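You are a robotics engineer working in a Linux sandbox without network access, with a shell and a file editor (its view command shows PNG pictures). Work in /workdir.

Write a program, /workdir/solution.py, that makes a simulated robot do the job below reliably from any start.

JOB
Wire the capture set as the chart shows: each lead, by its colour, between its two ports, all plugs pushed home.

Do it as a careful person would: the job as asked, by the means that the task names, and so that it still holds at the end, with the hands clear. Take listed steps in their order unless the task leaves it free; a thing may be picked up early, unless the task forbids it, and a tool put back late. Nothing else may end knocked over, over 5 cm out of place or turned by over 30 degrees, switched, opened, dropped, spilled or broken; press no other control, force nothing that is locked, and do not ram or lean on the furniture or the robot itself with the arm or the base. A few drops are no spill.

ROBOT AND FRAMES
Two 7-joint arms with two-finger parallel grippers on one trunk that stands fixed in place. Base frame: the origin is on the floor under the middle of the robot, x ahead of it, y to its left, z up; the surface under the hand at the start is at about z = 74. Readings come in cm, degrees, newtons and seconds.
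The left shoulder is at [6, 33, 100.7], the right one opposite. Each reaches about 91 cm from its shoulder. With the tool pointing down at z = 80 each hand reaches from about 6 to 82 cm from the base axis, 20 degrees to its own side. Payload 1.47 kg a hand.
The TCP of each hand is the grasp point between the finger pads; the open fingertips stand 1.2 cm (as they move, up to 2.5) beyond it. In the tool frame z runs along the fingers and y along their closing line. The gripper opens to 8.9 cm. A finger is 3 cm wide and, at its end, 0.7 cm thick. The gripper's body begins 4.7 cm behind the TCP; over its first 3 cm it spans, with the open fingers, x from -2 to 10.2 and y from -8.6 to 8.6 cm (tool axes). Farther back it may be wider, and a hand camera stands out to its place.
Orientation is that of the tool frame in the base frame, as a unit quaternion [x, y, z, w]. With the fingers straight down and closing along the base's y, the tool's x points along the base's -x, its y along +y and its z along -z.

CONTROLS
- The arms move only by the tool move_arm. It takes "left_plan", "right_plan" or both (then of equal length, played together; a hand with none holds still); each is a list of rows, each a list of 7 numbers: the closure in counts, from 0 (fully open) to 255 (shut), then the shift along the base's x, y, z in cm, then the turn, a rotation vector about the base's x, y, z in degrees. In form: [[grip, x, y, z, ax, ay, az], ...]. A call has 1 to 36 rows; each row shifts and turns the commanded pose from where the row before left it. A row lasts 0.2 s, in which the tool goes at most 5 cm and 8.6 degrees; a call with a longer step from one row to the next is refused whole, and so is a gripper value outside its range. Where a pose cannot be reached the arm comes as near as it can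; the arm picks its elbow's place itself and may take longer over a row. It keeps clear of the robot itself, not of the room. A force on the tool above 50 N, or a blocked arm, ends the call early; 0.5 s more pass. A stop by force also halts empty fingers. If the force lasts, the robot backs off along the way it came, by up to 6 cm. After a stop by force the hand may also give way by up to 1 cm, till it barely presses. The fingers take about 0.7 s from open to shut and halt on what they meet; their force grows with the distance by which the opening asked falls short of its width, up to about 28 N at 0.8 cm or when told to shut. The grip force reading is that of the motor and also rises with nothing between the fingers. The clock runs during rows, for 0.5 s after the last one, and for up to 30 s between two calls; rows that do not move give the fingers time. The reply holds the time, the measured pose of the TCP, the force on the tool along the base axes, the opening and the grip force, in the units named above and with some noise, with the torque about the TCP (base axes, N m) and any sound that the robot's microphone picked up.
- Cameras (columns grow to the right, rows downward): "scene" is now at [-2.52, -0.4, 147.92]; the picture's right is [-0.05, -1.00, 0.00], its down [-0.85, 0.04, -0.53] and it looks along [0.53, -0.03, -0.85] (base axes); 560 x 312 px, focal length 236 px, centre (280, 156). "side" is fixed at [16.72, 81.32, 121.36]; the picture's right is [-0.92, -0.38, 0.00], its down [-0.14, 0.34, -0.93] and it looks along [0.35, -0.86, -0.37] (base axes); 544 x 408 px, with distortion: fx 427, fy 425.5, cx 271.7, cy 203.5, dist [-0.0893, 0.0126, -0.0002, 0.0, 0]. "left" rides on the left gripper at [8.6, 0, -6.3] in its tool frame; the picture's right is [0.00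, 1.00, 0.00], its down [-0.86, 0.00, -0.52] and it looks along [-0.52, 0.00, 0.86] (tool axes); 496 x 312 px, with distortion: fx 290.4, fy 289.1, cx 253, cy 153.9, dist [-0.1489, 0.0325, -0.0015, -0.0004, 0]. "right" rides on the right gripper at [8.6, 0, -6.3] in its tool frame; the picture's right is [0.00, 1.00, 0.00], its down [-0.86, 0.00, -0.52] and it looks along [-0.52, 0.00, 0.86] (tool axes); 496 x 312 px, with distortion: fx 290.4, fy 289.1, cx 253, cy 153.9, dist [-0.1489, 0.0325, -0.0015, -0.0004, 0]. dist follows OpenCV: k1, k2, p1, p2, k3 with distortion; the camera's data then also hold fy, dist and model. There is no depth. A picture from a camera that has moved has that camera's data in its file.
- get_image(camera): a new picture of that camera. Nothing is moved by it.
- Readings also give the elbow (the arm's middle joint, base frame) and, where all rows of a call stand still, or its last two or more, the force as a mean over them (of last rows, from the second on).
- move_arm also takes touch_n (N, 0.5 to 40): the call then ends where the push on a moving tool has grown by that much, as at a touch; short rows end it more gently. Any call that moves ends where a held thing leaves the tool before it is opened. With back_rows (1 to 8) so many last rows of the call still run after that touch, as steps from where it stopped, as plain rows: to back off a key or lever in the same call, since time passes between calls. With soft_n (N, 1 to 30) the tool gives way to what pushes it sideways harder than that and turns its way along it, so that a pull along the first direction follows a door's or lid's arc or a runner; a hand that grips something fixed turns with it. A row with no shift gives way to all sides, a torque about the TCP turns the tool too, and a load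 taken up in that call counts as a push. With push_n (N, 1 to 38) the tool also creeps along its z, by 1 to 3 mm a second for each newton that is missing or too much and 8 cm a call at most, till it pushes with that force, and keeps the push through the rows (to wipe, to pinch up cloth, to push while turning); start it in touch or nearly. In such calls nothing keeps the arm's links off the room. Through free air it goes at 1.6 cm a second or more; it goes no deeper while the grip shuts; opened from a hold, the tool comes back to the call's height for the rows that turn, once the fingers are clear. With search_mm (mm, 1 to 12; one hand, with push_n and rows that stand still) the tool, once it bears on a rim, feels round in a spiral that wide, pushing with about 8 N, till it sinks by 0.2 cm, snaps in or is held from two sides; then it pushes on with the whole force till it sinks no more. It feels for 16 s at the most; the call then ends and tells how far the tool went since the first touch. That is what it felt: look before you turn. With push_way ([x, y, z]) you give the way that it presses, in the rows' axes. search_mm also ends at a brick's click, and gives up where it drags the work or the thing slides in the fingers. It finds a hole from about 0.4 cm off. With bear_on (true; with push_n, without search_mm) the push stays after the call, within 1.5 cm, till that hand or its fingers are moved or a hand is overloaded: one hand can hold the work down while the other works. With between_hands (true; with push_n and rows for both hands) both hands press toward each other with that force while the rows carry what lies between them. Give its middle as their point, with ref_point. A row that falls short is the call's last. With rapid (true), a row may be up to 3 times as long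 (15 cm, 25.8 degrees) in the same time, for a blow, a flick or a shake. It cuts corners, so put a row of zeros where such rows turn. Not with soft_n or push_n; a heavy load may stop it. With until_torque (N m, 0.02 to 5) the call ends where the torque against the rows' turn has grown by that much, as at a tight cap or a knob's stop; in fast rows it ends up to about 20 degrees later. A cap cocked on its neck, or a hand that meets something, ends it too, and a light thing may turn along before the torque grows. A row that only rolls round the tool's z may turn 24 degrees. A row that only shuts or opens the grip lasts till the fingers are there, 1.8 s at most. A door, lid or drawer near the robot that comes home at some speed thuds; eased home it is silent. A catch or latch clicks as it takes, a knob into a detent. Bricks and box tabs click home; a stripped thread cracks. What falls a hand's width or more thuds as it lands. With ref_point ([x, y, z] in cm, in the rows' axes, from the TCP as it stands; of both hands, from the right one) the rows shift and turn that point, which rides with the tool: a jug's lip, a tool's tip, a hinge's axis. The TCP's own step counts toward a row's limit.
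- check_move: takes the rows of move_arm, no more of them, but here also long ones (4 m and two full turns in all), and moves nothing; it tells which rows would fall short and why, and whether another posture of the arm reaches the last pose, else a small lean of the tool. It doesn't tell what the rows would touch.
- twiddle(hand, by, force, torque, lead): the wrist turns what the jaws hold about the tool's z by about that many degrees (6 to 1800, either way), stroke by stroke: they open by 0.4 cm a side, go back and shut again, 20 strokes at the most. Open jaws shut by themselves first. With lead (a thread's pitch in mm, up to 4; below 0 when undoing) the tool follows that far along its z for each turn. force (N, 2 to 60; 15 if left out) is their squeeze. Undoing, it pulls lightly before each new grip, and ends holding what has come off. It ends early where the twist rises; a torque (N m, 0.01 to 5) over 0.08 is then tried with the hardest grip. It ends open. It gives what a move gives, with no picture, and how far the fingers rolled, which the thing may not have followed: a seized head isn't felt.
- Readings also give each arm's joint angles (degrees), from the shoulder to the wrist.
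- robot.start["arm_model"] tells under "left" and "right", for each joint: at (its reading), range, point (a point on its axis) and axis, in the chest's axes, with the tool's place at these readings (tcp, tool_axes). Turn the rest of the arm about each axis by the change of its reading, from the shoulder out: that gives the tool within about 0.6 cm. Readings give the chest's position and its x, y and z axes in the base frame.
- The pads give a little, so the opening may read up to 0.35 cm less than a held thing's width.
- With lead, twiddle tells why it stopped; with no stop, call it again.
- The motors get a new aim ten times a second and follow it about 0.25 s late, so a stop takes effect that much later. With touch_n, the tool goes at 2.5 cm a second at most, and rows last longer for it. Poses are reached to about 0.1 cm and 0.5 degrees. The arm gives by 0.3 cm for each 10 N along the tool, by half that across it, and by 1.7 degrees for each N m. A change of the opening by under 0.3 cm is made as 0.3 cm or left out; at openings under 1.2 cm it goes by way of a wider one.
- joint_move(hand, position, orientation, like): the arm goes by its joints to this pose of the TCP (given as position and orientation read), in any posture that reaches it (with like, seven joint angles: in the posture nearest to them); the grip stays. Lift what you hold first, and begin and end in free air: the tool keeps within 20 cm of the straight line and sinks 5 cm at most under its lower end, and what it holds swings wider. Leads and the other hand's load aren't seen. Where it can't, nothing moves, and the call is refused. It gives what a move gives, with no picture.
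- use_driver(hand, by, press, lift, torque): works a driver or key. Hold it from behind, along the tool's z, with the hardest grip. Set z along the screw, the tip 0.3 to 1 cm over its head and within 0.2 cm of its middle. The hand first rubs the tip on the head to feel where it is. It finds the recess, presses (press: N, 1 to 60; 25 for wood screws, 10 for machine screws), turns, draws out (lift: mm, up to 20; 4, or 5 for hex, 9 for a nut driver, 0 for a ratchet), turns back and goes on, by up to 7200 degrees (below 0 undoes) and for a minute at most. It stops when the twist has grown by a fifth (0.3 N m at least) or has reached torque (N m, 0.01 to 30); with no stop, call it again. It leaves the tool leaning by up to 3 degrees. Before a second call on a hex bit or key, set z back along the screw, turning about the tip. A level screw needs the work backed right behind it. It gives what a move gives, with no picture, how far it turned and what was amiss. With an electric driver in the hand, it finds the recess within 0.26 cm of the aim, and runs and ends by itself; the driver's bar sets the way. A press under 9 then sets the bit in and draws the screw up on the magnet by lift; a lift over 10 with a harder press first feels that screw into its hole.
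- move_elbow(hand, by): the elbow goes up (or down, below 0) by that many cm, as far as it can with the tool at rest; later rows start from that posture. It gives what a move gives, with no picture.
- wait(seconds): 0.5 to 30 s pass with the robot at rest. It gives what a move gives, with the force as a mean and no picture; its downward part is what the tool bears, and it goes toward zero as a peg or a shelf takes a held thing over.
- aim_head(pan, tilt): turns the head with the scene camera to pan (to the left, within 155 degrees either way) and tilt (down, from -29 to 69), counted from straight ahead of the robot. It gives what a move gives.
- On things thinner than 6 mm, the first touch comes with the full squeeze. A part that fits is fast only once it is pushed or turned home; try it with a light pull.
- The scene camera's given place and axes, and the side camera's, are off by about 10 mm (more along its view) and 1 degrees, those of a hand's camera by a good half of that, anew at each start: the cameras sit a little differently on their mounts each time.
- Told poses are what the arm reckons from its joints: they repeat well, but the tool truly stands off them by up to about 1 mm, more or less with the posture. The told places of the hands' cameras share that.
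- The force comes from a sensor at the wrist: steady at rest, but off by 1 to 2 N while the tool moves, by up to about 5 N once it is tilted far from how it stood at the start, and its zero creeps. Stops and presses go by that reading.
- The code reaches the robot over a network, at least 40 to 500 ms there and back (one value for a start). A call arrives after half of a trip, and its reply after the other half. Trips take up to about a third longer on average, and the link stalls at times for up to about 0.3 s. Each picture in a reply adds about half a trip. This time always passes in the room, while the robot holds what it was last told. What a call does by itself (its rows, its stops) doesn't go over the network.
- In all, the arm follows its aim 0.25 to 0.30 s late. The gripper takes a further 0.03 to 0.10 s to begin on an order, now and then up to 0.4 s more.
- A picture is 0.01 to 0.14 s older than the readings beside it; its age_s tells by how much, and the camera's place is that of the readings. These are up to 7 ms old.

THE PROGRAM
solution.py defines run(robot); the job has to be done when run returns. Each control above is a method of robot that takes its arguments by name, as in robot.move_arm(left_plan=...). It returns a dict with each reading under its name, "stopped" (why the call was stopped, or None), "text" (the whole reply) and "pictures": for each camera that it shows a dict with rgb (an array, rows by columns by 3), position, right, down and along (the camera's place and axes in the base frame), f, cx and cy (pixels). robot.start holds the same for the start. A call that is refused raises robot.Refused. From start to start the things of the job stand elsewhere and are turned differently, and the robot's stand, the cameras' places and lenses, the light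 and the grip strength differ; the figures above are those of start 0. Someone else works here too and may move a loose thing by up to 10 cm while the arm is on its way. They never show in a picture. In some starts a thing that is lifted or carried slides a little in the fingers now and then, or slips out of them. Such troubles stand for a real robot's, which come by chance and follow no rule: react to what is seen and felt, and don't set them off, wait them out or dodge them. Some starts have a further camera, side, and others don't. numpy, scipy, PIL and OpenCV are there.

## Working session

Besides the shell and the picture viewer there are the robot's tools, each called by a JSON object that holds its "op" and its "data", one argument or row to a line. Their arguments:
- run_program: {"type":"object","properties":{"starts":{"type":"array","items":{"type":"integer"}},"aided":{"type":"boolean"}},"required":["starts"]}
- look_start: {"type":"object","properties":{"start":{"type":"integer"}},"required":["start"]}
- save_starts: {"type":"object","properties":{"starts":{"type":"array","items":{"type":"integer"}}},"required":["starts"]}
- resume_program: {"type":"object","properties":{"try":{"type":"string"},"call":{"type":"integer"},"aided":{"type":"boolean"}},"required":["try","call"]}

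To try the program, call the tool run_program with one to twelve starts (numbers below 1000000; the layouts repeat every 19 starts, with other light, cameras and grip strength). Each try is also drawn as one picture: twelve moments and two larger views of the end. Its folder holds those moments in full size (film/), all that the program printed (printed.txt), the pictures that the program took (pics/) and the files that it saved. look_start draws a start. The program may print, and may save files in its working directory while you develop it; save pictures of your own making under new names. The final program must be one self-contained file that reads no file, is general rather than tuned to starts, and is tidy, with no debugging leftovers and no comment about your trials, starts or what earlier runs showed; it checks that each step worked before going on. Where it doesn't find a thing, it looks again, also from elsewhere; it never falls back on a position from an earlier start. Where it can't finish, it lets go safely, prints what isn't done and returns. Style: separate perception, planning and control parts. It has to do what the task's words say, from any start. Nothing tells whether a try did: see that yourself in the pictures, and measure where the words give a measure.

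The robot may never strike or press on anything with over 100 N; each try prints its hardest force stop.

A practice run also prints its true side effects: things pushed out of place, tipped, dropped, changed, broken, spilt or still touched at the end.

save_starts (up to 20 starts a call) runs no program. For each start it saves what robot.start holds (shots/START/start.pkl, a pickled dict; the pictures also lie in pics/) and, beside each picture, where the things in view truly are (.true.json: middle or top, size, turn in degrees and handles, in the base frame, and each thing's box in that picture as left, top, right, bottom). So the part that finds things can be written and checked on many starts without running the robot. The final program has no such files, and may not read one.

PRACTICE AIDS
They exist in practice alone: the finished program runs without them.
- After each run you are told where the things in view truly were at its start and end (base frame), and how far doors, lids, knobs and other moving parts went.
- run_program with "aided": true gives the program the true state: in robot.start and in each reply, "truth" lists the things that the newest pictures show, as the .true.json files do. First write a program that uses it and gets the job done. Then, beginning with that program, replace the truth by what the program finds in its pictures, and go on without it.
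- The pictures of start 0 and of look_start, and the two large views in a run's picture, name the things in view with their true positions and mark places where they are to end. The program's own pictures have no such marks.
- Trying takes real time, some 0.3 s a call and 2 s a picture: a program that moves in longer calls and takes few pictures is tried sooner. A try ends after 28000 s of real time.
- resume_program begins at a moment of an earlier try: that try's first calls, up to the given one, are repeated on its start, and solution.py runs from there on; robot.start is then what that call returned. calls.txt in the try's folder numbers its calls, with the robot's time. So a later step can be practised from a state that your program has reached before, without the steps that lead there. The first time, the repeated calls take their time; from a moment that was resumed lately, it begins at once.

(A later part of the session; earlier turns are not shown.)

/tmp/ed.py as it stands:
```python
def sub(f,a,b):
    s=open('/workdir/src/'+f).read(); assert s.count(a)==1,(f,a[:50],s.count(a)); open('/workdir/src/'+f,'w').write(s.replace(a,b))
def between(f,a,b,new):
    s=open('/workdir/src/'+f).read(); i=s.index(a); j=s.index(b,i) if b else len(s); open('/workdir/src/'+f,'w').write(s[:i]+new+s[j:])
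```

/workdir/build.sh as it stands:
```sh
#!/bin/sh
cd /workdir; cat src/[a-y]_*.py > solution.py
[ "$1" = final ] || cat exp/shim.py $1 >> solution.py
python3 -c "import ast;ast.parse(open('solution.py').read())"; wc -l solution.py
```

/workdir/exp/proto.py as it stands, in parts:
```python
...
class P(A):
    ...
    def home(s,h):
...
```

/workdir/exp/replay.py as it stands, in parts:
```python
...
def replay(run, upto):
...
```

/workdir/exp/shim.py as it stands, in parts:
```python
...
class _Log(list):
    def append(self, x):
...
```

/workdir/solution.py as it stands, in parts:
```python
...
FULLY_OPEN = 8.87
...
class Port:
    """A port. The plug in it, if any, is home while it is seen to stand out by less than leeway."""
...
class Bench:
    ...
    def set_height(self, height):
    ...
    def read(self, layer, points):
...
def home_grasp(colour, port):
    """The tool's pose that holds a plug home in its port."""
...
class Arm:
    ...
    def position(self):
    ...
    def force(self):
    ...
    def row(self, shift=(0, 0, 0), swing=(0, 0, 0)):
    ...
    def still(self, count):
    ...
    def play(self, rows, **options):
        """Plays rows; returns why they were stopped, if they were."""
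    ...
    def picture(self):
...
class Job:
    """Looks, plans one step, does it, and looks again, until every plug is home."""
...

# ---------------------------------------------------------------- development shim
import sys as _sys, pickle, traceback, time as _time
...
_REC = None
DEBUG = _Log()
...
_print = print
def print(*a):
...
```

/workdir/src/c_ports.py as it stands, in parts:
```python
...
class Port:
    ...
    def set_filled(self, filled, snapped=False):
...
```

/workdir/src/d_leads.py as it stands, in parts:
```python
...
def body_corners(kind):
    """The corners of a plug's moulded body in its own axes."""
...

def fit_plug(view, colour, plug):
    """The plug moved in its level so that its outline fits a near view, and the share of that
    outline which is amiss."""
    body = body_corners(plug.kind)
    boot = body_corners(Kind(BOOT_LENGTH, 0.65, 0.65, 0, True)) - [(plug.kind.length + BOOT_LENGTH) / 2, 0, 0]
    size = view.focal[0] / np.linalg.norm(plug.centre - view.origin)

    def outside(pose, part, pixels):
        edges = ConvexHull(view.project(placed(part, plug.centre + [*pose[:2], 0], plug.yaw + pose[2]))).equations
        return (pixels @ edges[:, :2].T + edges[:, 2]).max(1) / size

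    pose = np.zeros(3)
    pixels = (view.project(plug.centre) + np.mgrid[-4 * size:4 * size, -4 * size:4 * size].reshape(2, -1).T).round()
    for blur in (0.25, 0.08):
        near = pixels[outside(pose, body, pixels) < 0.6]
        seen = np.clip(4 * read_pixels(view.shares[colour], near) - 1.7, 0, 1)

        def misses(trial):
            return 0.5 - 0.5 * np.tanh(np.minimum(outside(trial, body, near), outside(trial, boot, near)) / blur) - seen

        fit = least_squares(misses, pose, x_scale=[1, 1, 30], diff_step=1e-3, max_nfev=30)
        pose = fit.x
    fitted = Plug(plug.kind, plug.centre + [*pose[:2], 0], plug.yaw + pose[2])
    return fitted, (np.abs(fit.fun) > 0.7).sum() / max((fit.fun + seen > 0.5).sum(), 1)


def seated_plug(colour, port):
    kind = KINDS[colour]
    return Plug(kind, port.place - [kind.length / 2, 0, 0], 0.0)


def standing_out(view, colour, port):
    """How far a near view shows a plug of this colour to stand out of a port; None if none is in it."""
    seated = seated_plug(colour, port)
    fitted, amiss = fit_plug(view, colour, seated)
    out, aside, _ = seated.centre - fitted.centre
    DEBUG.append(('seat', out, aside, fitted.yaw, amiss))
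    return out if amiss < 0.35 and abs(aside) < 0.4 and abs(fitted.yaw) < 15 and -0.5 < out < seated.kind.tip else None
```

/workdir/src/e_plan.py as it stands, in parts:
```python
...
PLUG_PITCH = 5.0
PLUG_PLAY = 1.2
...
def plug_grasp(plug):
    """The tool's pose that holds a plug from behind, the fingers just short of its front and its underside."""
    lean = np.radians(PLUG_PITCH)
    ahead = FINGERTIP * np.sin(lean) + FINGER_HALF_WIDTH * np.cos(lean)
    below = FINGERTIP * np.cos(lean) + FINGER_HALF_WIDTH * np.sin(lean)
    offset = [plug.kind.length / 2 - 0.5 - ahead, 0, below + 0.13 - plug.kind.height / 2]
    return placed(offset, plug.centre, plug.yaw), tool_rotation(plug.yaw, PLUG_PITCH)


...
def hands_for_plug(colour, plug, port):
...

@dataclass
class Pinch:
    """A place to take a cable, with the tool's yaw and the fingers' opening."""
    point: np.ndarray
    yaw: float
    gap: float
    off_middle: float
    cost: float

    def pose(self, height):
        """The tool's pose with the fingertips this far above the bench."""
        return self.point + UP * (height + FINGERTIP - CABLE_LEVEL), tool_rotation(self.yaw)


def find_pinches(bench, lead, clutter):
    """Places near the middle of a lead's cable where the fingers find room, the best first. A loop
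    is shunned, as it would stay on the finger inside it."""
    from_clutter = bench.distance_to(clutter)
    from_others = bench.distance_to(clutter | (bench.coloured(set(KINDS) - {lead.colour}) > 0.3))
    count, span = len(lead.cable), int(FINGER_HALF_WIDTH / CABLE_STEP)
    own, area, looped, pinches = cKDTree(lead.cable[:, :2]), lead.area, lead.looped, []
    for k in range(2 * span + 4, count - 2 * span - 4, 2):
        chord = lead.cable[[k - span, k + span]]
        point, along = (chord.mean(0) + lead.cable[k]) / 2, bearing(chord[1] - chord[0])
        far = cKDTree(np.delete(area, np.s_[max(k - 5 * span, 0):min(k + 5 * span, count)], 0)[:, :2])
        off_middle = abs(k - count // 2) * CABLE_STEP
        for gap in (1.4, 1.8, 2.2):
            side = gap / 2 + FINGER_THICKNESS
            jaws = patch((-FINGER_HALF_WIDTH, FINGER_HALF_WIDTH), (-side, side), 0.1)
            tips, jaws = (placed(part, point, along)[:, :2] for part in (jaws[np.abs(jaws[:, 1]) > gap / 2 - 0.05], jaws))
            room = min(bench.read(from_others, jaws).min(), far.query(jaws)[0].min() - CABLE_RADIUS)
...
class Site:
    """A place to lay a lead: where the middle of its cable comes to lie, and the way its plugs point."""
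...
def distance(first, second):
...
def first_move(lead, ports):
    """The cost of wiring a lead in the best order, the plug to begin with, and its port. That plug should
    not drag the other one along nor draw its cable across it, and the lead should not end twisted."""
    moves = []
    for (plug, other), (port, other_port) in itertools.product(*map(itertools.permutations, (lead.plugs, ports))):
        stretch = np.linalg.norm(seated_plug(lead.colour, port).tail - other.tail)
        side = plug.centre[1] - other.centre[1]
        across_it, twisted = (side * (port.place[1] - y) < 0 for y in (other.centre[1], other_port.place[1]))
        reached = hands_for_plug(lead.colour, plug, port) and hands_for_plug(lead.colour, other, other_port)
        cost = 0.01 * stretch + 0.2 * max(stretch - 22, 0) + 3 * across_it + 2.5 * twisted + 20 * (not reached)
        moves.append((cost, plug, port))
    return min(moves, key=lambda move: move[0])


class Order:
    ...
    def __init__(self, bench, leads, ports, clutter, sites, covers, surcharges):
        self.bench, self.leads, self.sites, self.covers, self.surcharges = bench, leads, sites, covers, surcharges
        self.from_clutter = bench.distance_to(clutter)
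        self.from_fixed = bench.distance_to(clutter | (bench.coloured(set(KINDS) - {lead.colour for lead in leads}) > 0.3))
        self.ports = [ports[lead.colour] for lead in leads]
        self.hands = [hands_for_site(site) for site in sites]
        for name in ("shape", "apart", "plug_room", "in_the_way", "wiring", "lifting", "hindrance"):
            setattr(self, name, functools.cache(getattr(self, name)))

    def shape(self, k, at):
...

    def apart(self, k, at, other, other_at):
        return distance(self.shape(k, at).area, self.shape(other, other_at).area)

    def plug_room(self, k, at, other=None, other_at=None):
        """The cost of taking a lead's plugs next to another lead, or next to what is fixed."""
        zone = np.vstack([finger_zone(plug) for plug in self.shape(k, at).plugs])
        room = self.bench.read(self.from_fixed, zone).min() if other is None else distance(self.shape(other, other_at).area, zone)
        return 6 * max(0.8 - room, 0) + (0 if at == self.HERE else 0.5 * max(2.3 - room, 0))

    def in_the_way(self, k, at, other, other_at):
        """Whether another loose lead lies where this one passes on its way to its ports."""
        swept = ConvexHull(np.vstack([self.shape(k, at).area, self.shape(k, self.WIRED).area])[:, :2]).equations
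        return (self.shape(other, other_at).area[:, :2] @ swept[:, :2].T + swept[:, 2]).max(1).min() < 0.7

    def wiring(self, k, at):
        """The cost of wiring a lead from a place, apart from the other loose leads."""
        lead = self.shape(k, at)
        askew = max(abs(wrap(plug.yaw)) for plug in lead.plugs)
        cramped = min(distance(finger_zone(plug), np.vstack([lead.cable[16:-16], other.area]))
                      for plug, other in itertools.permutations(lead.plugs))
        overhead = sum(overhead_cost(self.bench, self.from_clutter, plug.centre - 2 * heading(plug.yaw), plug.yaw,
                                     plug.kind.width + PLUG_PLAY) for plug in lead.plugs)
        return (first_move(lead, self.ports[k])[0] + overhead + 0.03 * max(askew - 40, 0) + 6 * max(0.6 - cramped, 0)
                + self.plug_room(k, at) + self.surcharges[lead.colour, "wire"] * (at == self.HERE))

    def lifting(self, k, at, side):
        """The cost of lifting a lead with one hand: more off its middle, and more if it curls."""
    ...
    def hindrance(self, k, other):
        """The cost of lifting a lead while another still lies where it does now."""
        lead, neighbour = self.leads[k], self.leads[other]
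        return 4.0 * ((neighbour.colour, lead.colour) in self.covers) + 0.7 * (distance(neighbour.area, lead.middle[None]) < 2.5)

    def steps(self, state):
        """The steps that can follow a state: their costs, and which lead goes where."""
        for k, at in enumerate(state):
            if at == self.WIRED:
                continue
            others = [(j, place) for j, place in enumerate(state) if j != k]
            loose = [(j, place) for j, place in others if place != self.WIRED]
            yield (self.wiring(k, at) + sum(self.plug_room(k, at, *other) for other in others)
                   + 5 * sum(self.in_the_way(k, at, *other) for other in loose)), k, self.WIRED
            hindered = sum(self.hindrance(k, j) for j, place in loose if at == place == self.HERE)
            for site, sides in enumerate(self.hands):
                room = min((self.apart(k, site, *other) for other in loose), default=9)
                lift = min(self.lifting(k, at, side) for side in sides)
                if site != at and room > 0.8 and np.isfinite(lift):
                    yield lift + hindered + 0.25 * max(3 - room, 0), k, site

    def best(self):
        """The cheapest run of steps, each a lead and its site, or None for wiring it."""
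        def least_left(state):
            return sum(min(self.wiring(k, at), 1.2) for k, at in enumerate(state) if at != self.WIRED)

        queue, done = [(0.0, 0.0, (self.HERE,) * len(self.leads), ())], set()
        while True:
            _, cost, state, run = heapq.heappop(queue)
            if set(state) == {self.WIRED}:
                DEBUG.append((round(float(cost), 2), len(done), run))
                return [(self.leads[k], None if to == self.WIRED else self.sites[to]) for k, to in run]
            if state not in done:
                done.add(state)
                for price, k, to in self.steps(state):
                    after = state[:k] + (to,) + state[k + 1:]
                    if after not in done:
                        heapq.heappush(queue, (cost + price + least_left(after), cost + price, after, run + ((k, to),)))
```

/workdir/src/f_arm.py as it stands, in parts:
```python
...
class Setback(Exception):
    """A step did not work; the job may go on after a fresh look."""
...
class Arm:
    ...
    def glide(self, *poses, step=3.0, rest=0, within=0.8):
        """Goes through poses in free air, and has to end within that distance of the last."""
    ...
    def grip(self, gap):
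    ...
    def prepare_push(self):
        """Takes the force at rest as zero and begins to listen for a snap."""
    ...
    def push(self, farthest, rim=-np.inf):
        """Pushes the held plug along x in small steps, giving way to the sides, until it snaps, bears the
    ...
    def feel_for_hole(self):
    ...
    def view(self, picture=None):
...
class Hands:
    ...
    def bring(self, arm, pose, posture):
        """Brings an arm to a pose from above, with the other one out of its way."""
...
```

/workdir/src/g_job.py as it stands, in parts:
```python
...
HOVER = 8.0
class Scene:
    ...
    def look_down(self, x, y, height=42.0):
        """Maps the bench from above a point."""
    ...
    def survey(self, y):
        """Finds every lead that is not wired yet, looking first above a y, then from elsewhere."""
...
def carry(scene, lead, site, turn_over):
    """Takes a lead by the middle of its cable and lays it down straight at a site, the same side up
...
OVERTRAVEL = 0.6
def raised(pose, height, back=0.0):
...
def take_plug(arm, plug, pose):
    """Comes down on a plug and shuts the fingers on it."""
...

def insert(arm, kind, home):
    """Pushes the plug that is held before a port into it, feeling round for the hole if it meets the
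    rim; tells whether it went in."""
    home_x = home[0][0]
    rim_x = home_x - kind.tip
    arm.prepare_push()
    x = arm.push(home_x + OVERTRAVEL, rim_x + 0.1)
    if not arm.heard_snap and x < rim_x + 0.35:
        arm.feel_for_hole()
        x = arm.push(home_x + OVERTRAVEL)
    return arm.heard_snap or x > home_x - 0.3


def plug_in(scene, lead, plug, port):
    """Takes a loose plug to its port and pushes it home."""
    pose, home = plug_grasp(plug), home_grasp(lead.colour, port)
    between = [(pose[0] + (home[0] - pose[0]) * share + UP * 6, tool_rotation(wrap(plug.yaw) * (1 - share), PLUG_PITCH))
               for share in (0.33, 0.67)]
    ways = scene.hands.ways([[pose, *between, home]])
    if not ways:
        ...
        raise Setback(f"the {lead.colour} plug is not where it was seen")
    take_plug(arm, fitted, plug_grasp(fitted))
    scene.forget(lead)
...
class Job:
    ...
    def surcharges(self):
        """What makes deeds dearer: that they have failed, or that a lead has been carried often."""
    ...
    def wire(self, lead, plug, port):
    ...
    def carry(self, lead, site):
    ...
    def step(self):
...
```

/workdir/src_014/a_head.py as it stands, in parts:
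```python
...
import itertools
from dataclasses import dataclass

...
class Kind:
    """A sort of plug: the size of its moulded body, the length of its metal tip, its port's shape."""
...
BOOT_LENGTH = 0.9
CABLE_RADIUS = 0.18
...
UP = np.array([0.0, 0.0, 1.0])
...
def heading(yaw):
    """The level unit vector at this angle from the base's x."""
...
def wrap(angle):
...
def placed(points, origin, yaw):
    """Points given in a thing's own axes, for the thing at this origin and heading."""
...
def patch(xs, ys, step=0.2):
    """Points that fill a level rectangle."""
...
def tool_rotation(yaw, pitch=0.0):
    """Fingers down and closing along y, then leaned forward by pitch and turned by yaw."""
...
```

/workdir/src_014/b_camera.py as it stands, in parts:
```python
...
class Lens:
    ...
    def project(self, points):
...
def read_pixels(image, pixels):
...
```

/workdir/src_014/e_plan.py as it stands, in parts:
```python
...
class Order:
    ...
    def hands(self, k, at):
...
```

```bash
cd /workdir && cat > exp/base.py <<'E'
def restore(robot, run):
    st, calls = pickle.load(open(f'/workdir/runs/{run}/record.pkl', 'rb'))
    robot.start = {**st, **robot.start}
    job = Job(robot); sc = job.scene; s = pickle.load(open(f'/workdir/runs/{run}/state.pkl', 'rb'))
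    for a, (m, c) in zip(sc.hands.arms, s['m']):
        a.mount_error, a.bench_chroma = m, c; a.parked = a.position[2] > 130
        a.closure = 255.0 if robot.start[a.side + '_grasp_force'] > 12 else float(np.interp(a.gap, [0, 1.56, 2.63, 3.67, 5.38, FULLY_OPEN], [255, 210, 180, 150, 100, 0]))
    sc.face = s['face']; sc.bench.set_height(s['h']); sc.row = [Port(*p) for p in s['row']]
    sc.ports = {c: [sc.row[k] for k in v] for c, v in {'orange':[0,2],'blue':[1,3],'yellow':[4,6],'green':[5,7]}.items()}
    return job
def tr(arm, colour):
    arm.picture(); return [(t['centre'], t['yaw'], t['tilt']) for t in _REC.truth if t['name'] == colour + ' plug' and t['centre'][2] > 76]
def fm(arm):
    return np.array(arm.reading[arm.side + '_contact_force']), np.array(arm.reading[arm.side + '_moment'])
E
cat > exp/state.py <<'E'
# usage: state.py run:call ...   (replays with the run's own solution.py)
import sys,pickle,os
def load(f): return pickle.load(open(f,'rb'))
for arg in sys.argv[1:]:
    run,n=arg.split(':'); src=open(f'/workdir/runs/{run}/solution.py').read().split('# ---------------------------------------------------------------- development shim')[0]
    exec(src); DEBUG=[]; exec(open('/workdir/exp/replay.py').read())
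    j=replay(run,int(n)); s=j.scene
    pickle.dump(dict(m=[(a.mount_error,a.bench_chroma) for a in s.hands.arms],face=s.face,h=s.bench.height,row=[(p.place,p.is_round) for p in s.row]),open(f'/workdir/runs/{run}/state.pkl','wb')); print(j.rec.k,[a.mount_error is not None for a in s.hands.arms])
E
python3 exp/state.py 020_start14:100 020_start8:120 020_start1:100
cat > exp/e1.py <<'E'
def _run(robot):
    sc = restore(robot, '020_start14').scene; arm = sc.hands.arms[1]
    port = min(sc.row, key=lambda p: abs(p.place[1] - arm.position[1])); home = home_grasp('green', port)
    def show(t): _print(t, arm.position - home[0], arm.force.round(), fm(arm)[1][1], arm.heard_snap, tr(arm, 'green')[-1:] + tr(arm, 'green')[:1] if t else '')
    show('jam')
    arm.play([arm.row([-0.07 * 15, 0, 0])] + arm.still(2)); show('eased')
    for dz in (-0.3, -0.3, -0.3, 0.3, 0.3, 0.3, 0.3, 0.3):
        arm.play([arm.row([0, 0, dz])] + arm.still(2)); show('')
        for k in range(3):
            arm.play([arm.row([np.clip(0.08 * (17 + arm.force[0]), 0, 0.35), 0, 0])] + arm.still(2)); show('')
            if arm.heard_snap: break
        show('dz %.1f' % dz)
        if arm.heard_snap: break
        arm.play([arm.row([-0.07 * 8, 0, 0])] + arm.still(2))
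E
./build.sh "exp/base.py exp/e1.py"
```

```text
1873 solution.pyTraceback (most recent call last):
  File "/workdir/exp/state.py", line 7, in <module>
    j=replay(run,int(n)); s=j.scene
  File "<string>", line 16, in replay
  File "<string>", line 5, in __init__
  File "/workdir/exp/state.py", line 3, in load
    def load(f): return pickle.load(open(f,'rb'))
                                    ~~~~^^^^^^^^
FileNotFoundError: [Errno 2] No such file or directory: '/workdir/runs/<function run at 0x7fef61349e40>/record.pkl'
```

{"op": "resume_program", "data": {
  "try": "020_start14",
  "call": 343,
  "aided": true
}}

```text
start 14: the program ran to its end; ended at 756 s after 0 calls; force stops 0; side effects: cap green lead a is still touched; picture: runs/021_start14/film.png
truly, at the start (base frame, cm): orange lead middle [31.2, -7.7, 74.4]; orange plug middle [42.7, -3.6, 74.5], turned -84.0 degrees; orange plug middle [41.9, -8.7, 74.6], turned -76.0 degrees; blue lead middle [32.3, -11.0, 74.3]; blue plug middle [43.4, -14.3, 74.6], turned -117.0 degrees; blue plug middle [40.9, -18.7, 74.6], turned -122.0 degrees; yellow lead middle [30.7, 13.2, 74.3]; yellow plug middle [39.3, 20.9, 74.6], turned -60.0 degrees; yellow plug middle [41.7, 16.7, 74.6], turned -60.0 degrees; green lead middle [37.5, 11.7, 75.0]; green plug middle [47.8, 16.0, 74.6], turned -114.0 degrees; green plug middle [45.8, 11.7, 74.6], turned -114.0 degrees; lens brush middle [32.0, 29.0, 78.4], turned -90.0 degrees; small spray bottle middle [39.0, 29.5, 79.3], turned -90.0 degrees; red scrap tray middle [40.0, -29.5, 75.0], turned -90.0 degrees; worn stick module middle [51.0, -30.0, 76.0], turned -90.0 degrees
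truly, at the end (base frame, cm): orange lead middle [25.8, -46.5, 74.3]; orange plug middle [22.0, -36.3, 74.5], turned -33.0 degrees; orange plug middle [31.9, -35.2, 74.5], turned -3.0 degrees; blue lead middle [29.6, -29.1, 74.3]; blue plug middle [33.4, -40.3, 74.6], turned 174.0 degrees; blue plug middle [24.7, -40.3, 74.6], turned 179.0 degrees; yellow lead middle [38.1, -2.5, 75.6]; yellow plug middle [48.9, 4.1, 77.2], turned -90.0 degrees; yellow plug middle [48.9, -9.3, 77.2], turned -91.0 degrees; green lead middle [42.3, -10.5, 76.2]; green plug middle [48.0, -19.5, 77.3], turned -90.0 degrees; green plug middle [49.2, -0.1, 77.2], turned -90.0 degrees; worn stick module middle [51.0, -30.0, 76.0], turned -90.0 degrees; pink parts holder middle [51.0, -30.0, 74.5], turned -90.0 degrees; red scrap tray middle [40.0, -29.5, 75.0], turned -90.0 degrees; direction disc middle [46.6, -40.2, 77.7], turned -90.0 degrees
raceback (most recent call last):
  File "solution.py", line 1841, in run
    try: _run(_REC)
         ~~~~^^^^^^
  File "solution.py", line 1861, in _run
    sc = restore(robot, '020_start14').scene; arm = sc.hands.arms[1]
         ~~~~~~~^^^^^^^^^^^^^^^^^^^^^^
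  File "solution.py", line 1849, in restore
    job = Job(robot); sc = job.scene; s = pickle.load(open(f'/workdir/runs/{run}/state.pkl', 'rb'))
                                                      ~~~~^^^^^^^^^^^^^^^^^^^^^^^^^^^^^^^^^^^^^^^^
FileNotFoundError: [Errno 2] No such file or directory: '/workdir/runs/020_start14/state.pkl'

end 0 0
```

```bash
cd /workdir && cat > exp/state.py <<'E'
# usage: state.py run:call ...   (replays with the run's own solution.py)
import sys,pickle,os
def load(f): return pickle.load(open(f,'rb'))
for _arg in sys.argv[1:]:
    _r,_n=_arg.split(':'); exec(open(f'/workdir/runs/{_r}/solution.py').read().split('# ---------------------------------------------------------------- development shim')[0])
    DEBUG=[]; exec(open('/workdir/exp/replay.py').read())
    j=replay(_r,int(_n)); s=j.scene
    pickle.dump(dict(m=[(a.mount_error,a.bench_chroma) for a in s.hands.arms],face=s.face,h=s.bench.height,row=[(p.place,p.is_round) for p in s.row]),open(f'/workdir/runs/{_r}/state.pkl','wb')); print(j.rec.k,[a.mount_error is not None for a in s.hands.arms])
E
python3 exp/state.py 020_start14:60 020_start8:60 020_start1:60
```

```text
60 [False, True]
60 [False, True]
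60 [True, True]
```

{"op": "resume_program", "data": {
  "try": "020_start14",
  "call": 343,
  "aided": true
}}

```text
start 14: the program ran to its end; ended at 833 s after 61 calls; force stops 0; side effects: cap green lead a is still touched; picture: runs/022_start14/film.png
truly, at the start (base frame, cm): orange lead middle [31.2, -7.7, 74.4]; orange plug middle [42.7, -3.6, 74.5], turned -84.0 degrees; orange plug middle [41.9, -8.7, 74.6], turned -76.0 degrees; blue lead middle [32.3, -11.0, 74.3]; blue plug middle [43.4, -14.3, 74.6], turned -117.0 degrees; blue plug middle [40.9, -18.7, 74.6], turned -122.0 degrees; yellow lead middle [30.7, 13.2, 74.3]; yellow plug middle [39.3, 20.9, 74.6], turned -60.0 degrees; yellow plug middle [41.7, 16.7, 74.6], turned -60.0 degrees; green lead middle [37.5, 11.7, 75.0]; green plug middle [47.8, 16.0, 74.6], turned -114.0 degrees; green plug middle [45.8, 11.7, 74.6], turned -114.0 degrees; lens brush middle [32.0, 29.0, 78.4], turned -90.0 degrees; small spray bottle middle [39.0, 29.5, 79.3], turned -90.0 degrees; red scrap tray middle [40.0, -29.5, 75.0], turned -90.0 degrees; worn stick module middle [51.0, -30.0, 76.0], turned -90.0 degrees
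truly, at the end (base frame, cm): orange lead middle [25.8, -46.5, 74.3]; orange plug middle [22.0, -36.3, 74.5], turned -33.0 degrees; orange plug middle [31.9, -35.2, 74.5], turned -3.0 degrees; blue lead middle [29.6, -29.1, 74.3]; blue plug middle [33.4, -40.3, 74.6], turned 174.0 degrees; blue plug middle [24.7, -40.3, 74.6], turned 179.0 degrees; yellow lead middle [38.1, -2.5, 75.6]; yellow plug middle [48.9, 4.1, 77.2], turned -90.0 degrees; yellow plug middle [48.9, -9.3, 77.2], turned -91.0 degrees; green lead middle [42.3, -10.5, 76.4]; green plug middle [48.2, -19.5, 77.9], turned -90.0 degrees; green plug middle [49.2, -0.1, 77.2], turned -89.0 degrees; worn stick module middle [51.0, -30.0, 76.0], turned -90.0 degrees; pink parts holder middle [51.0, -30.0, 74.5], turned -90.0 degrees; red scrap tray middle [40.0, -29.5, 75.0], turned -90.0 degrees; direction disc middle [46.6, -40.2, 77.7], turned -90.0 degrees
 3.] 0.13 False 
 [-0.97 -0.02 -0.23] [-16.  -0.   5.] 0.22 False 
 [-0.96  0.01 -0.29] [-18.  -1.   5.] 0.28 False 
dz -0.3 [-0.96  0.01 -0.29] [-18.  -1.   5.] 0.28 False [([49.2, -0.1, 77.2], -90.0, 90), ([48.0, -19.5, 77.2], -90.0, 69)]
 [-0.99 -0.   -0.38] [-10.  -0.   3.] 0.11 False 
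 [-0.97 -0.02 -0.52] [-14.   0.   4.] 0.21 False 
 [-0.95 -0.02 -0.57] [-18.  -1.   5.] 0.28 False 
 [-0.95 -0.   -0.56] [-18.  -1.   5.] 0.29 False 
dz -0.3 [-0.95 -0.   -0.56] [-18.  -1.   5.] 0.29 False [([49.2, -0.1, 77.2], -90.0, 90), ([48.0, -19.5, 76.9], -90.0, 69)]
 [-1.01 -0.03 -0.69] [-10.  -0.   3.] 0.09 False 
 [-0.98 -0.   -0.86] [-14.  -1.   4.] 0.2 False 
 [-0.96 -0.   -0.85] [-18.  -1.   5.] 0.27 False 
 [-0.96 -0.   -0.86] [-18.  -1.   5.] 0.27 False 
dz -0.3 [-0.96 -0.   -0.86] [-18.  -1.   5.] 0.27 False [([49.2, -0.1, 77.2], -90.0, 90), ([48.0, -19.5, 76.6], -90.0, 69)]
 [-0.99 -0.06 -0.58] [-7. -0. -2.] 0.17 False 
 [-0.97 -0.06 -0.57] [-14.  -1.   3.] 0.19 False 
 [-0.94 -0.03 -0.59] [-20.  -2.   6.] 0.28 False 
 [-0.94 -0.03 -0.6 ] [-20.  -2.   5.] 0.29 False 
dz 0.3 [-0.94 -0.03 -0.6 ] [-20.  -2.   5.] 0.29 False [([49.2, -0.1, 77.2], -89.0, 90), ([48.0, -19.5, 76.8], -90.0, 69)]
 [-1.   -0.03 -0.31] [-7. -0. -2.] 0.16 False 
 [-0.97 -0.02 -0.29] [-16.  -1.   3.] 0.25 False 
 [-0.96 -0.03 -0.3 ] [-18.  -1.   5.] 0.28 False 
 [-0.95 -0.03 -0.31] [-18.  -1.   4.] 0.28 False 
dz 0.3 [-0.95 -0.03 -0.31] [-18.  -1.   4.] 0.28 False [([49.2, -0.1, 77.2], -89.0, 90), ([48.0, -19.5, 77.2], -90.0, 69)]
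 [-1.03 -0.04  0.04] [-6.  0. -2.] 0.16 False 
 [-1.01 -0.04  0.06] [-14.  -1.   3.] 0.2 False 
 [-1.   -0.04  0.08] [-19.  -1.   5.] 0.26 False 
 [-1.   -0.04  0.07] [-19.  -1.   5.] 0.26 False 
dz 0.3 [-1.   -0.04  0.07] [-19.  -1.   5.] 0.26 False [([49.2, -0.1, 77.2], -89.0, 90), ([48.0, -19.5, 77.5], -90.0, 69)]
 [-0.76 -0.02  0.44] [-4.  0. -1.] 0.06 False 
 [-0.73 -0.02  0.45] [-12.  -0.   5.] 0.05 False 
 [-0.67 -0.01  0.47] [-18.  -1.   6.] 0.16 False 
 [-0.67 -0.01  0.47] [-18.  -1.   6.] 0.17 False 
dz 0.3 [-0.67 -0.01  0.47] [-18.  -1.   6.] 0.17 False [([49.2, -0.1, 77.2], -89.0, 90), ([48.3, -19.5, 77.9], -90.0, 68)]
 [-0.68 -0.02  0.47] [-2.  2. -9.] 0.27 False 
 [-0.67 -0.02  0.48] [-11.   1.  -3.] 0.27 False 
 [-0.65 -0.01  0.5 ] [-19.   0.   1.] 0.35 False 
 [-0.65 -0.01  0.5 ] [-20.  -0.   2.] 0.38 False 
dz 0.3 [-0.65 -0.01  0.5 ] [-20.  -0.   2.] 0.38 False [([49.2, -0.1, 77.2], -89.0, 90), ([48.3, -19.5, 78.0], -90.0, 68)]
end 832.3 61
```

```bash
cd /workdir && cat > /tmp/sec.py <<'E'
import re,sys,glob,numpy as np
for f in sorted(glob.glob('/workdir/runs/014_start*/notes.txt')+glob.glob('/workdir/runs/020_start*/notes.txt')):
    L=open(f).read().splitlines(); sur=[(i,{m[0]:eval(m[1]) for m in re.findall(r'(\w):(\[\[.*?\]\])',l)}) for i,l in enumerate(L) if ' survey ' in l]
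    face=float(next((l.split()[3] for l in L if ' face ' in l),55))
    for (i,a),(j,b) in zip(sur,sur[1:]):
        m=next((re.search(r'PLUG (\w+) \[ *(\S+) +(\S+) *\] (\S+) -> (\S+)',l) for l in L[i:j] if '== PLUG' in l),None)
        if not m or m[1][0] not in b or any('!!' in l for l in L[i:j]): continue
        c=m[1][0]; p=np.array([float(m[2]),float(m[3])]); o=max(a[c],key=lambda q:np.linalg.norm(q[:2]-p)); n=min(b[c],key=lambda q:np.linalg.norm(np.subtract(q,o)[:2]))
        if o[0]>face-3: continue
        print(f.split('/')[3],c,'first back %.0f dy %.0f'%(face-p[0],float(m[5])-p[1]),'| second back %.0f side %.0f yaw %d -> back %.0f dy %.0f yaw %d, from port dy %.0f'%(face-o[0],o[1]-p[1],o[2],face-n[0],n[1]-o[1],n[2],n[1]-float(m[5])))
E
python3 /tmp/sec.py
```

```text
014_start11 b first back 10 dy -2 | second back 11 side 8 yaw -6 -> back 10 dy 1 yaw 36, from port dy 11
014_start11 g first back 5 dy -12 | second back 6 side 5 yaw 6 -> back 4 dy -2 yaw 102, from port dy 14
014_start14 o first back 10 dy 7 | second back 12 side -7 yaw 0 -> back 11 dy 0 yaw -48, from port dy -14
014_start2 b first back 11 dy 2 | second back 10 side -9 yaw 0 -> back 10 dy 0 yaw -36, from port dy -11
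014_start2 g first back 10 dy 5 | second back 12 side -10 yaw 0 -> back 11 dy 0 yaw -42, from port dy -15
014_start2 y first back 12 dy 2 | second back 11 side -10 yaw 6 -> back 11 dy -2 yaw -30, from port dy -14
014_start7 y first back 11 dy -10 | second back 11 side 11 yaw 0 -> back 10 dy 0 yaw 54, from port dy 21
014_start7 o first back 11 dy 2 | second back 11 side -10 yaw 0 -> back 10 dy 0 yaw -36, from port dy -11
014_start7 g first back 12 dy -7 | second back 11 side 8 yaw 0 -> back 11 dy 1 yaw 42, from port dy 17
014_start7 b first back 11 dy -2 | second back 11 side 9 yaw -12 -> back 10 dy 0 yaw 18, from port dy 11
014_start8 o first back 12 dy -0 | second back 20 side 11 yaw 48 -> back 20 dy 0 yaw 78, from port dy 12
014_start8 b first back 12 dy 8 | second back 9 side -8 yaw 0 -> back 9 dy 0 yaw -42, from port dy -17
014_start8 g first back 11 dy -7 | second back 10 side 10 yaw 0 -> back 10 dy 0 yaw 30, from port dy 16
020_start1 o first back 11 dy 9 | second back 11 side 10 yaw -6 -> back 5 dy 1 yaw -24, from port dy 2
020_start1 y first back 11 dy 3 | second back 11 side -7 yaw 6 -> back 10 dy -1 yaw -30, from port dy -11
020_start1 g first back 11 dy -8 | second back 11 side -11 yaw 6 -> back 9 dy -3 yaw -12, from port dy -6
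020_start1 b first back 11 dy 1 | second back 11 side 10 yaw -6 -> back 10 dy 1 yaw 18, from port dy 10
020_start14 y first back 11 dy -2 | second back 11 side -10 yaw 6 -> back 10 dy -2 yaw -30, from port dy -9
020_start14 o first back 11 dy 3 | second back 13 side 9 yaw -36 -> back 12 dy 1 yaw -18, from port dy 8
020_start14 g first back 20 dy -7 | second back 24 side -8 yaw 60 -> back 22 dy -7 yaw -54, from port dy -9
020_start8 g first back 11 dy -7 | second back 11 side -11 yaw -6 -> back 9 dy -3 yaw -12, from port dy -7
020_start8 y first back 11 dy -9 | second back 11 side -9 yaw -6 -> back 5 dy -3 yaw 12, from port dy -3
020_start8 y first back 10 dy -15 | second back 11 side 7 yaw 0 -> back 10 dy 0 yaw 60, from port dy 22
020_start8 o first back 11 dy 2 | second back 12 side 9 yaw 0 -> back 10 dy 1 yaw 30, from port dy 8
```

```bash
cd /workdir && python3 - <<'E'
exec(open('/tmp/ed.py').read())
f='d_leads.py'
between(f,'@dataclass\nclass Plug','@dataclass\nclass Lead','''@dataclass
class Plug:
    """A plug: the middle of its moulded body, the way its tip points, and by how much that is raised."""
    kind: Kind
    centre: np.ndarray
    yaw: float
    pitch: float = 0.0

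    def points(self, own):
        """Points given in the plug's own axes."""
        return self.centre + Rotation.from_euler("yz", [-self.pitch, self.yaw], degrees=True).apply(own)

    @property
    def tail(self):
        return self.centre - heading(self.yaw) * (self.kind.length / 2 + BOOT_LENGTH)

    @property
    def area(self):
        half = self.kind.length / 2
        return placed(patch((-half, half + self.kind.tip), (-self.kind.width / 2, self.kind.width / 2), 0.4),
                      self.centre, self.yaw)

    def resting_on(self, height):
        """The plug shifted up or down till its body or its tip touches the bench."""
        tip = [self.kind.length / 2 + self.kind.tip, 0, -CABLE_RADIUS]
        lowest = self.points(np.vstack([body_corners(self.kind), tip]))[:, 2].min()
        return replace(self, centre=self.centre + UP * (height - lowest))


''')
between(f,'def fit_plug','def seated_plug','''def fit_plug(views, colour, plug):
    """The plug moved so that its outline fits near views, and the share of that outline which is amiss.
    Its height and pitch change only if there is more than one view."""
    body = body_corners(plug.kind)
    boot = body_corners(Kind(BOOT_LENGTH, 0.65, 0.65, 0, True)) - [(plug.kind.length + BOOT_LENGTH) / 2, 0, 0]

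    def moved(x, y, yaw, z=0.0, pitch=0.0):
        return Plug(plug.kind, plug.centre + [x, y, z], plug.yaw + yaw, plug.pitch + pitch)

    def scale(view):
        return view.focal[0] / np.linalg.norm(plug.centre - view.origin)

    def outside(view, change, part, pixels):
        edges = ConvexHull(view.project(moved(*change).points(part))).equations
        return (pixels @ edges[:, :2].T + edges[:, 2]).max(1) / scale(view)

    def near_body(view, change):
        reach = 4 * scale(view)
        pixels = (view.project(plug.centre) + np.mgrid[-reach:reach, -reach:reach].reshape(2, -1).T).round()
        return pixels[outside(view, change, body, pixels) < 0.6]

    change = np.zeros(3 if len(views) == 1 else 5)
    for blur in (0.25, 0.15, 0.08):
        regions = [(view, near_body(view, change)) for view in views]
        seen = np.concatenate([np.clip(4 * read_pixels(view.shares[colour], pixels) - 1.7, 0, 1) for view, pixels in regions])

        def misses(trial):
            beyond = [np.minimum(*(outside(view, trial, part, pixels) for part in (body, boot))) for view, pixels in regions]
            return 0.5 - 0.5 * np.tanh(np.concatenate(beyond) / blur) - seen

        fit = least_squares(misses, change, x_scale=[1, 1, 30, 1, 30][:len(change)], diff_step=1e-3, max_nfev=30)
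        change = fit.x
    return moved(*change), (np.abs(fit.fun) > 0.7).sum() / max((fit.fun + seen > 0.5).sum(), 1)


''')
sub(f,'fit_plug(view, colour, seated)','fit_plug([view], colour, seated)')
sub('a_head.py','from dataclasses import dataclass','from dataclasses import dataclass, replace')
f='e_plan.py'
sub(f,'return placed(offset, plug.centre, plug.yaw), tool_rotation(plug.yaw, PLUG_PITCH)','return plug.points(offset), tool_rotation(plug.yaw, plug.pitch + PLUG_PITCH)')
between(f,'        side = plug.centre[1] - other.centre[1]','        moves.append','''        side = np.sign(plug.centre[1] - other.centre[1])
        beside, twisted = side * (port.place[1] - other.centre[1]), side * (port.place[1] - other_port.place[1]) < 0
        reached = hands_for_plug(lead.colour, plug, port) and hands_for_plug(lead.colour, other, other_port)
        cost = (0.01 * stretch + 0.2 * max(stretch - 22, 0) + 0.6 * np.clip(8 - beside, 0, 8) + 2.5 * twisted
                + 20 * (not reached))
''')
sub(f,'''That plug should
    not drag the other one along nor draw its cable across it, and the lead should not end twisted."""''','''That plug should
    neither drag the other one along nor end close before it, and the lead should not end twisted."""''')
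between(f,'    def in_the_way','    def wiring','''    def in_the_way(self, k, at, other, other_at):
        """The cost of another loose lead lying where this one passes on its way to its ports."""
        swept = ConvexHull(np.vstack([self.shape(k, at).area, self.shape(k, self.WIRED).area])[:, :2]).equations
        beside = (self.shape(other, other_at).area[:, :2] @ swept[:, :2].T + swept[:, 2]).max(1).min()
        return 1.5 * np.clip(0.3 + self.scatter(other_at) - beside, 0, 4)

    def crowding(self, k, site, other, other_at):
        """The cost of laying a lead at a site next to another loose one."""
        room = distance(self.shape(k, site).area, self.shape(other, other_at).area)
        return 0.5 * max(2 + self.scatter(other_at) - room, 0) if room > 0.6 else np.inf

    def is_at(self, k, site):
        """Whether a lead already lies as it would at a site, with nothing to be said against that."""
        away = cKDTree(self.shape(k, site).area[:, :2]).query(self.leads[k].area[:, :2])[0]
        return away.max() < 3 and not self.surcharges[self.leads[k].colour, "wire"]

''')
between(f,'    def apart(self','    def plug_room','''    def scatter(self, at):
        """By how much a lead may come to lie otherwise than its shape at that place."""
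        return 0.0 if at in (self.HERE, self.WIRED) else 1.2

''')
sub(f,'''        for name in ("shape", "apart", "plug_room", "in_the_way", "wiring", "lifting", "hindrance"):''','''        for name in ("shape", "plug_room", "in_the_way", "crowding", "is_at", "wiring", "lifting", "hindrance"):''')
sub(f,'+ 5 * sum(self.in_the_way','+ sum(self.in_the_way')
sub(f,'return 4.0 * ((neighbour','return 8.0 * ((neighbour')
between(f,'                room = min((self.apart','    def best','''                cost = min(self.lifting(k, at, side) for side in sides) + sum(self.crowding(k, site, *other) for other in loose)
                if np.isfinite(cost) and not (self.is_at(k, site) if at == self.HERE else site == at):
                    yield cost + hindered, k, site

''')
f='g_job.py'
between(f,'def plug_in(scene','    take_plug(arm, fitted','''def approach_plug(scene, colour, plug, home):
    """Brings the hand that can take a plug home over it, looking at it from the side on the way;
    returns the arm and the plug as it truly lies."""
    pose = plug_grasp(plug)
    between = [(pose[0] + (home[0] - pose[0]) * share + UP * 6, tool_rotation(wrap(plug.yaw) * (1 - share), PLUG_PITCH))
               for share in (0.33, 0.67)]
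    open_space = np.mean([port.place for port in scene.row], axis=0) - [15, 0, 0] - plug.centre
    sideways = heading(plug.yaw + 90) * np.copysign(1, open_space @ heading(plug.yaw + 90))
    for aside in (9, 6, 0):
        first_look = raised((pose[0] + aside * sideways, pose[1]), HOVER + 2)
        ways = scene.hands.ways([[first_look, pose, *between, home]])
        if ways:
            break
    else:
        raise Setback(f"no hand reaches both the {colour} plug and its port")
    arm, _, posture = ways[0]
    scene.hands.bring(arm, first_look, posture)
    arm.grip(plug.kind.width + PLUG_PLAY)
    from_the_side = arm.view()
    arm.glide(raised(pose, HOVER), rest=1)
    from_above = arm.view()
    fitted, amiss = fit_plug([from_above], colour, plug)
    if aside:
        tilted, amiss_in_both = fit_plug([from_above, from_the_side], colour, fitted)
        DEBUG.append(('stereo', aside, tilted.centre - fitted.centre, tilted.yaw - fitted.yaw, tilted.pitch, amiss_in_both))
        if amiss_in_both < 0.3 and abs(tilted.pitch) > 5:
            fitted, amiss = fit_plug([from_above], colour, tilted.resting_on(scene.bench.height))
    DEBUG.append(('fit', arm.side, fitted.centre, fitted.yaw, amiss, fitted.centre - plug.centre))
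    if amiss > 0.3:
        raise Setback(f"the {colour} plug is not where it was seen")
    return arm, fitted


def plug_in(scene, lead, plug, port):
    """Takes a loose plug to its port and pushes it home."""
    home = home_grasp(lead.colour, port)
    arm, plug = approach_plug(scene, lead.colour, plug, home)
''')
sub(f,'take_plug(arm, fitted, plug_grasp(fitted))','take_plug(arm, plug, plug_grasp(plug))')
between(f,'def insert(arm','def approach_plug','''def insert(arm, kind, home):
    """Pushes the plug that is held before a port into it, feeling round for the hole if it is held up;
    tells whether it went in."""
    home_x = home[0][0]
    arm.prepare_push()
    x = arm.push(home_x + OVERTRAVEL, rim=home_x - kind.tip + 0.1)
    if not arm.heard_snap and x < home_x - 0.3:
        arm.feel_for_hole()
        x = arm.push(home_x + OVERTRAVEL)
    return arm.heard_snap or x > home_x - 0.3


''')
E
python3 /tmp/p.py | grep -v "^    "
cat > exp/e1.py <<'E'
def _run(robot):
    job = restore(robot, '020_start14'); sc = job.scene
    for c in ('yellow', 'orange'):
        for p in sc.ports[c]: p.set_filled(True)
    sc.ports['green'][0].set_filled(True)
    sc.hands.arms[0].mount_error = None
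    sc.look_down(sc.face - 19, sc.row[-1].place[1] - 12)
    job.step(); _print(tr(sc.hands.arms[1], 'green'))
    sc.survey(-20); lead = sc.leads['blue']
    carry(sc, lead, Site(np.array([sc.face - 28, sc.row[2].place[1], sc.bench.height + .18]), 0.0), True)
    job.changed_y = 10; sc.survey(10); lead = sc.leads['blue']; job.wire(lead, *first_move(lead, sc.ports['blue'])[1:]); job.step()
E
./build.sh "exp/base.py exp/e1.py"
```

```text
2 22 3.1 (9.2, 762) y-42/90(1.0) b20/0(2.1) bW(0.1) g-8/0(2.3) o14/0(1.0) oW(0.5) gW(0.1) y4/0(1.0) yW(1.0)
3 23 4.2 (7.4, 1758) g-42/90(1.0) o14/0(1.5) y-2/0(1.0) oW(0.2) b18/0(1.0) bW(0.7) yW(0.2) g-2/0(1.0) gW(0.8)
4 18 3.5 (16.75, 2484) b-22/-90(1.0) g-12/0(1.0) o8/0(1.0) yW(7.8) oW(2.0) b8/0(1.0) bW(1.2) g-2/0(1.0) gW(0.8)
5 18 3.4 (9.74, 1945) g-22/-90(1.0) o16/0(1.7) y-0/0(2.7) oW(0.2) yW(0.1) b8/0(1.0) bW(1.2) g-2/0(1.0) gW(0.8)
6 23 4.6 (8.47, 2160) y-18/-90(1.0) b24/0(1.7) g-8/0(1.0) b20/0(1.0) bW(0.1) o14/0(1.0) oW(0.5) gW(0.1) y4/0(1.0) yW(1.0)
7 25 5.4 (9.7, 3215) g-18/-90(1.7) y10/0(1.6) o24/0(1.1) yW(0.5) o20/0(1.0) oW(0.2) b18/0(1.0) g-2/0(1.0) bW(0.9) gW(0.8)
8 21 4.0 (14.36, 2520) b-38/90(1.0) o-10/0(1.7) y2/0(2.8) g22/0(1.0) y6/0(1.0) yW(1.0) g4/0(1.0) o20/0(1.0) oW(0.2) b18/0(1.0) g-2/0(1.0) bW(0.9) gW(0.8)
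10 21 3.3 (9.68, 1146) y-42/90(1.0) o20/0(1.4) g2/0(1.0) oW(0.2) b18/0(3.3) bW(0.7) gW(0.2) y4/0(1.0) yW(1.0)
11 25 2.5 (10.9, 814) y-18/-90(1.0) b20/0(1.0) gW(5.3) bW(0.1) o14/0(1.0) oW(0.5) y4/0(1.0) yW(1.0)
12 21 2.9 (9.76, 839) b-48/90(1.7) o-22/-90(1.9) g-0/0(1.7) gW(0.1) yW(1.2) o20/0(1.0) oW(0.2) b18/0(1.0) bW(0.9)
14 23 2.4 (12.8, 789) o-18/-90(1.7) y6/0(1.0) b-48/90(1.7) yW(0.1) gW(5.2) o20/0(1.0) oW(0.2) b18/0(1.0) bW(0.9)
17 25 4.5 (7.26, 1872) y-18/-90(1.0) o20/0(1.0) g2/0(1.3) oW(0.2) b18/0(1.0) bW(0.7) gW(0.2) y4/0(1.0) yW(1.0)
1923 solution.py
```

{"op": "resume_program", "data": {
  "try": "020_start14",
  "call": 566,
  "aided": true
}}

```text
start 14: the program ran to its end; ended at 1392 s after 89 calls; force stops 0; side effects: none; picture: runs/023_start14/film.png
truly, at the start (base frame, cm): orange lead middle [31.2, -7.7, 74.4]; orange plug middle [42.7, -3.6, 74.5], turned -84.0 degrees; orange plug middle [41.9, -8.7, 74.6], turned -76.0 degrees; blue lead middle [32.3, -11.0, 74.3]; blue plug middle [43.4, -14.3, 74.6], turned -117.0 degrees; blue plug middle [40.9, -18.7, 74.6], turned -122.0 degrees; yellow lead middle [30.7, 13.2, 74.3]; yellow plug middle [39.3, 20.9, 74.6], turned -60.0 degrees; yellow plug middle [41.7, 16.7, 74.6], turned -60.0 degrees; green lead middle [37.5, 11.7, 75.0]; green plug middle [47.8, 16.0, 74.6], turned -114.0 degrees; green plug middle [45.8, 11.7, 74.6], turned -114.0 degrees; lens brush middle [32.0, 29.0, 78.4], turned -90.0 degrees; small spray bottle middle [39.0, 29.5, 79.3], turned -90.0 degrees; red scrap tray middle [40.0, -29.5, 75.0], turned -90.0 degrees; worn stick module middle [51.0, -30.0, 76.0], turned -90.0 degrees
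truly, at the end (base frame, cm): orange lead middle [38.1, 17.3, 75.5]; orange plug middle [48.9, 23.4, 77.2], turned -90.0 degrees; orange plug middle [48.9, 12.5, 77.2], turned -90.0 degrees; blue lead middle [34.2, 18.2, 74.7]; blue plug middle [41.2, 9.3, 74.6], turned 68.0 degrees; blue plug middle [47.7, 18.8, 74.6], turned 81.0 degrees; yellow lead middle [38.1, -2.7, 75.6]; yellow plug middle [48.9, 4.1, 77.1], turned -90.0 degrees; yellow plug middle [48.9, -9.3, 77.2], turned -90.0 degrees; green lead middle [22.0, 0.4, 74.6]; green plug middle [25.6, -0.3, 74.8], turned -10.0 degrees; green plug middle [31.9, 1.2, 74.6], turned -132.0 degrees; small spray bottle middle [39.0, 29.5, 79.3], turned -90.0 degrees; lens brush middle [32.0, 29.0, 78.4], turned -90.0 degrees; caddy middle [54.5, 42.2, 75.4], turned -90.0 degrees; duster middle [31.4, 44.3, 76.1], its own corners [[23.3, 49.2, 74.3], [30.1, 43.7, 74.1], [27.3, 39.5, 76.2], [39.2, 55.3, 74.1]], 28% lying open
[]
                                               ~~~~~~~~^^^^^^^^^^^^^^^^^^^^^^^^^^^^^^^^^^^^^^^^^^^^^^^
  File "solution.py", line 1747, in wire
    plug_in(self.scene, lead, plug, port)
    ~~~~~~~^^^^^^^^^^^^^^^^^^^^^^^^^^^^^^
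  File "solution.py", line 1874, in g
    r = f(*a, **k)
  File "solution.py", line 1707, in plug_in
    see_home(scene, arm, lead.colour, port, pushed=True)
    ~~~~~~~~^^^^^^^^^^^^^^^^^^^^^^^^^^^^^^^^^^^^^^^^^^^^
  File "solution.py", line 1630, in see_home
    raise Setback(f"the {colour} plug is not in its port")
<run_path>.Setback: the blue plug is not in its port

end 1390.7 89
```

```bash
cd /workdir && cut -c1-4,12-170 runs/023_start14/notes.txt | head -60; ls runs/023_start14/*.jpg | tr '\n' ' '
```

```text
   8 survey b:[[24, -40, -90], [33, -40, -96]] g:[[31, 2, -42], [25, -1, 78]]
   8 4.33 77 ((0, 15), (0, -2), (1, 5), (1, -2))
   8 == CARRY blue -> [21.93 12.53] 0.0 
  11 pinch right [ 29.24 -22.19  74.18] 190.09 2.20 0.25 -0.24 87.51
  14 down [-0.   -0.03  0.1 ]
  16 gap 0.33
  36 survey b:[[39, 17, -6], [39, 7, 0]] g:[[31, 2, -42], [25, -4, -90]]
  36 == CARRY blue -> [21.93 12.48] 0.0 OVER
  43 pinch right [21.52 12.88 74.18] -84.69 2.20 0.25 -0.19 -176.66
  46 down [-0.02 -0.08  0.09]
  48 gap 0.33
  59 survey b:[[38, 18, 0], [40, 10, 0]] g:[[25, -1, 78], [31, 2, -42]]
  59 == PLUG blue [38.3 18.4] 0 -> 18.6
  70 stereo 9 [ 0.03  0.03 -0.02] 1.20 -6.64 0.06
  70 fit left [38.49 18.27 74.65] -0.95 0.03 [ 0.19 -0.13  0.17]
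  73 gap 2.11
  76 home [47.67 18.63 79.29]
  78    step [-0.99 18.62 79.19] [ 0.  0. -0.] False
  79    step [-0.71 18.61 79.22] [-2. -0.  1.] False
  80    step [-0.55 18.58 79.24] [-7.  0.  3.] False
  81    step [-0.51 18.59 79.27] [-11.  -0.   2.] False
  82    step [-0.49 18.6  79.31] [-16.   1.   3.] False
  83    step [-0.31 18.62 79.31] [-19.  -0.   3.] False
  84    step [-0.22 18.63 79.36] [-23.   1.   4.] False
  89 seat 2.82 -0.20 -3.69 0.19
  89 truth [([41.62, 9.13, 74.6], 158.0, 90), ([48.14, 18.73, 74.6], 171.0, 90)]
  89 Traceback (most recent call last):
  Fiution.py", line 1894, in run
    un(_REC)
    ~~^^^^^^
  Fiution.py", line 1923, in _run
    nged_y = 10; sc.survey(10); lead = sc.leads['blue']; job.wire(lead, *first_move(lead, sc.ports['blue'])[1:]); job.step()
                                                         ~~~~~~~~^^^^^^^^^^^^^^^^^^^^^^^^^^^^^^^^^^^^^^^^^^^^^^^
  Fiution.py", line 1747, in wire
    (self.scene, lead, plug, port)
    ^^^^^^^^^^^^^^^^^^^^^^^^^^^^^^
  Fiution.py", line 1874, in g
    a, **k)
  Fiution.py", line 1707, in plug_in
    e(scene, arm, lead.colour, port, pushed=True)
    ~^^^^^^^^^^^^^^^^^^^^^^^^^^^^^^^^^^^^^^^^^^^^
  Fiution.py", line 1630, in see_home
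    etback(f"the {colour} plug is not in its port")
<runSetback: the blue plug is not in its port

runs/023_start14/p0002.jpg runs/023_start14/p0004.jpg runs/023_start14/p0006.jpg runs/023_start14/p0008.jpg runs/023_start14/p0011.jpg runs/023_start14/p0022.jpg runs/023_start14/p0026.jpg runs/023_start14/p0028.jpg runs/023_start14/p0030.jpg runs/023_start14/p0032.jpg runs/023_start14/p0034.jpg runs/023_start14/p0036.jpg runs/023_start14/p0039.jpg runs/023_start14/p0043.jpg runs/023_start14/p0057.jpg runs/023_start14/p0059.jpg runs/023_start14/p0062.jpg runs/023_start14/p0064.jpg runs/023_start14/p0068.jpg runs/023_start14/p0070.jpg runs/023_start14/p0089.jpg 
```

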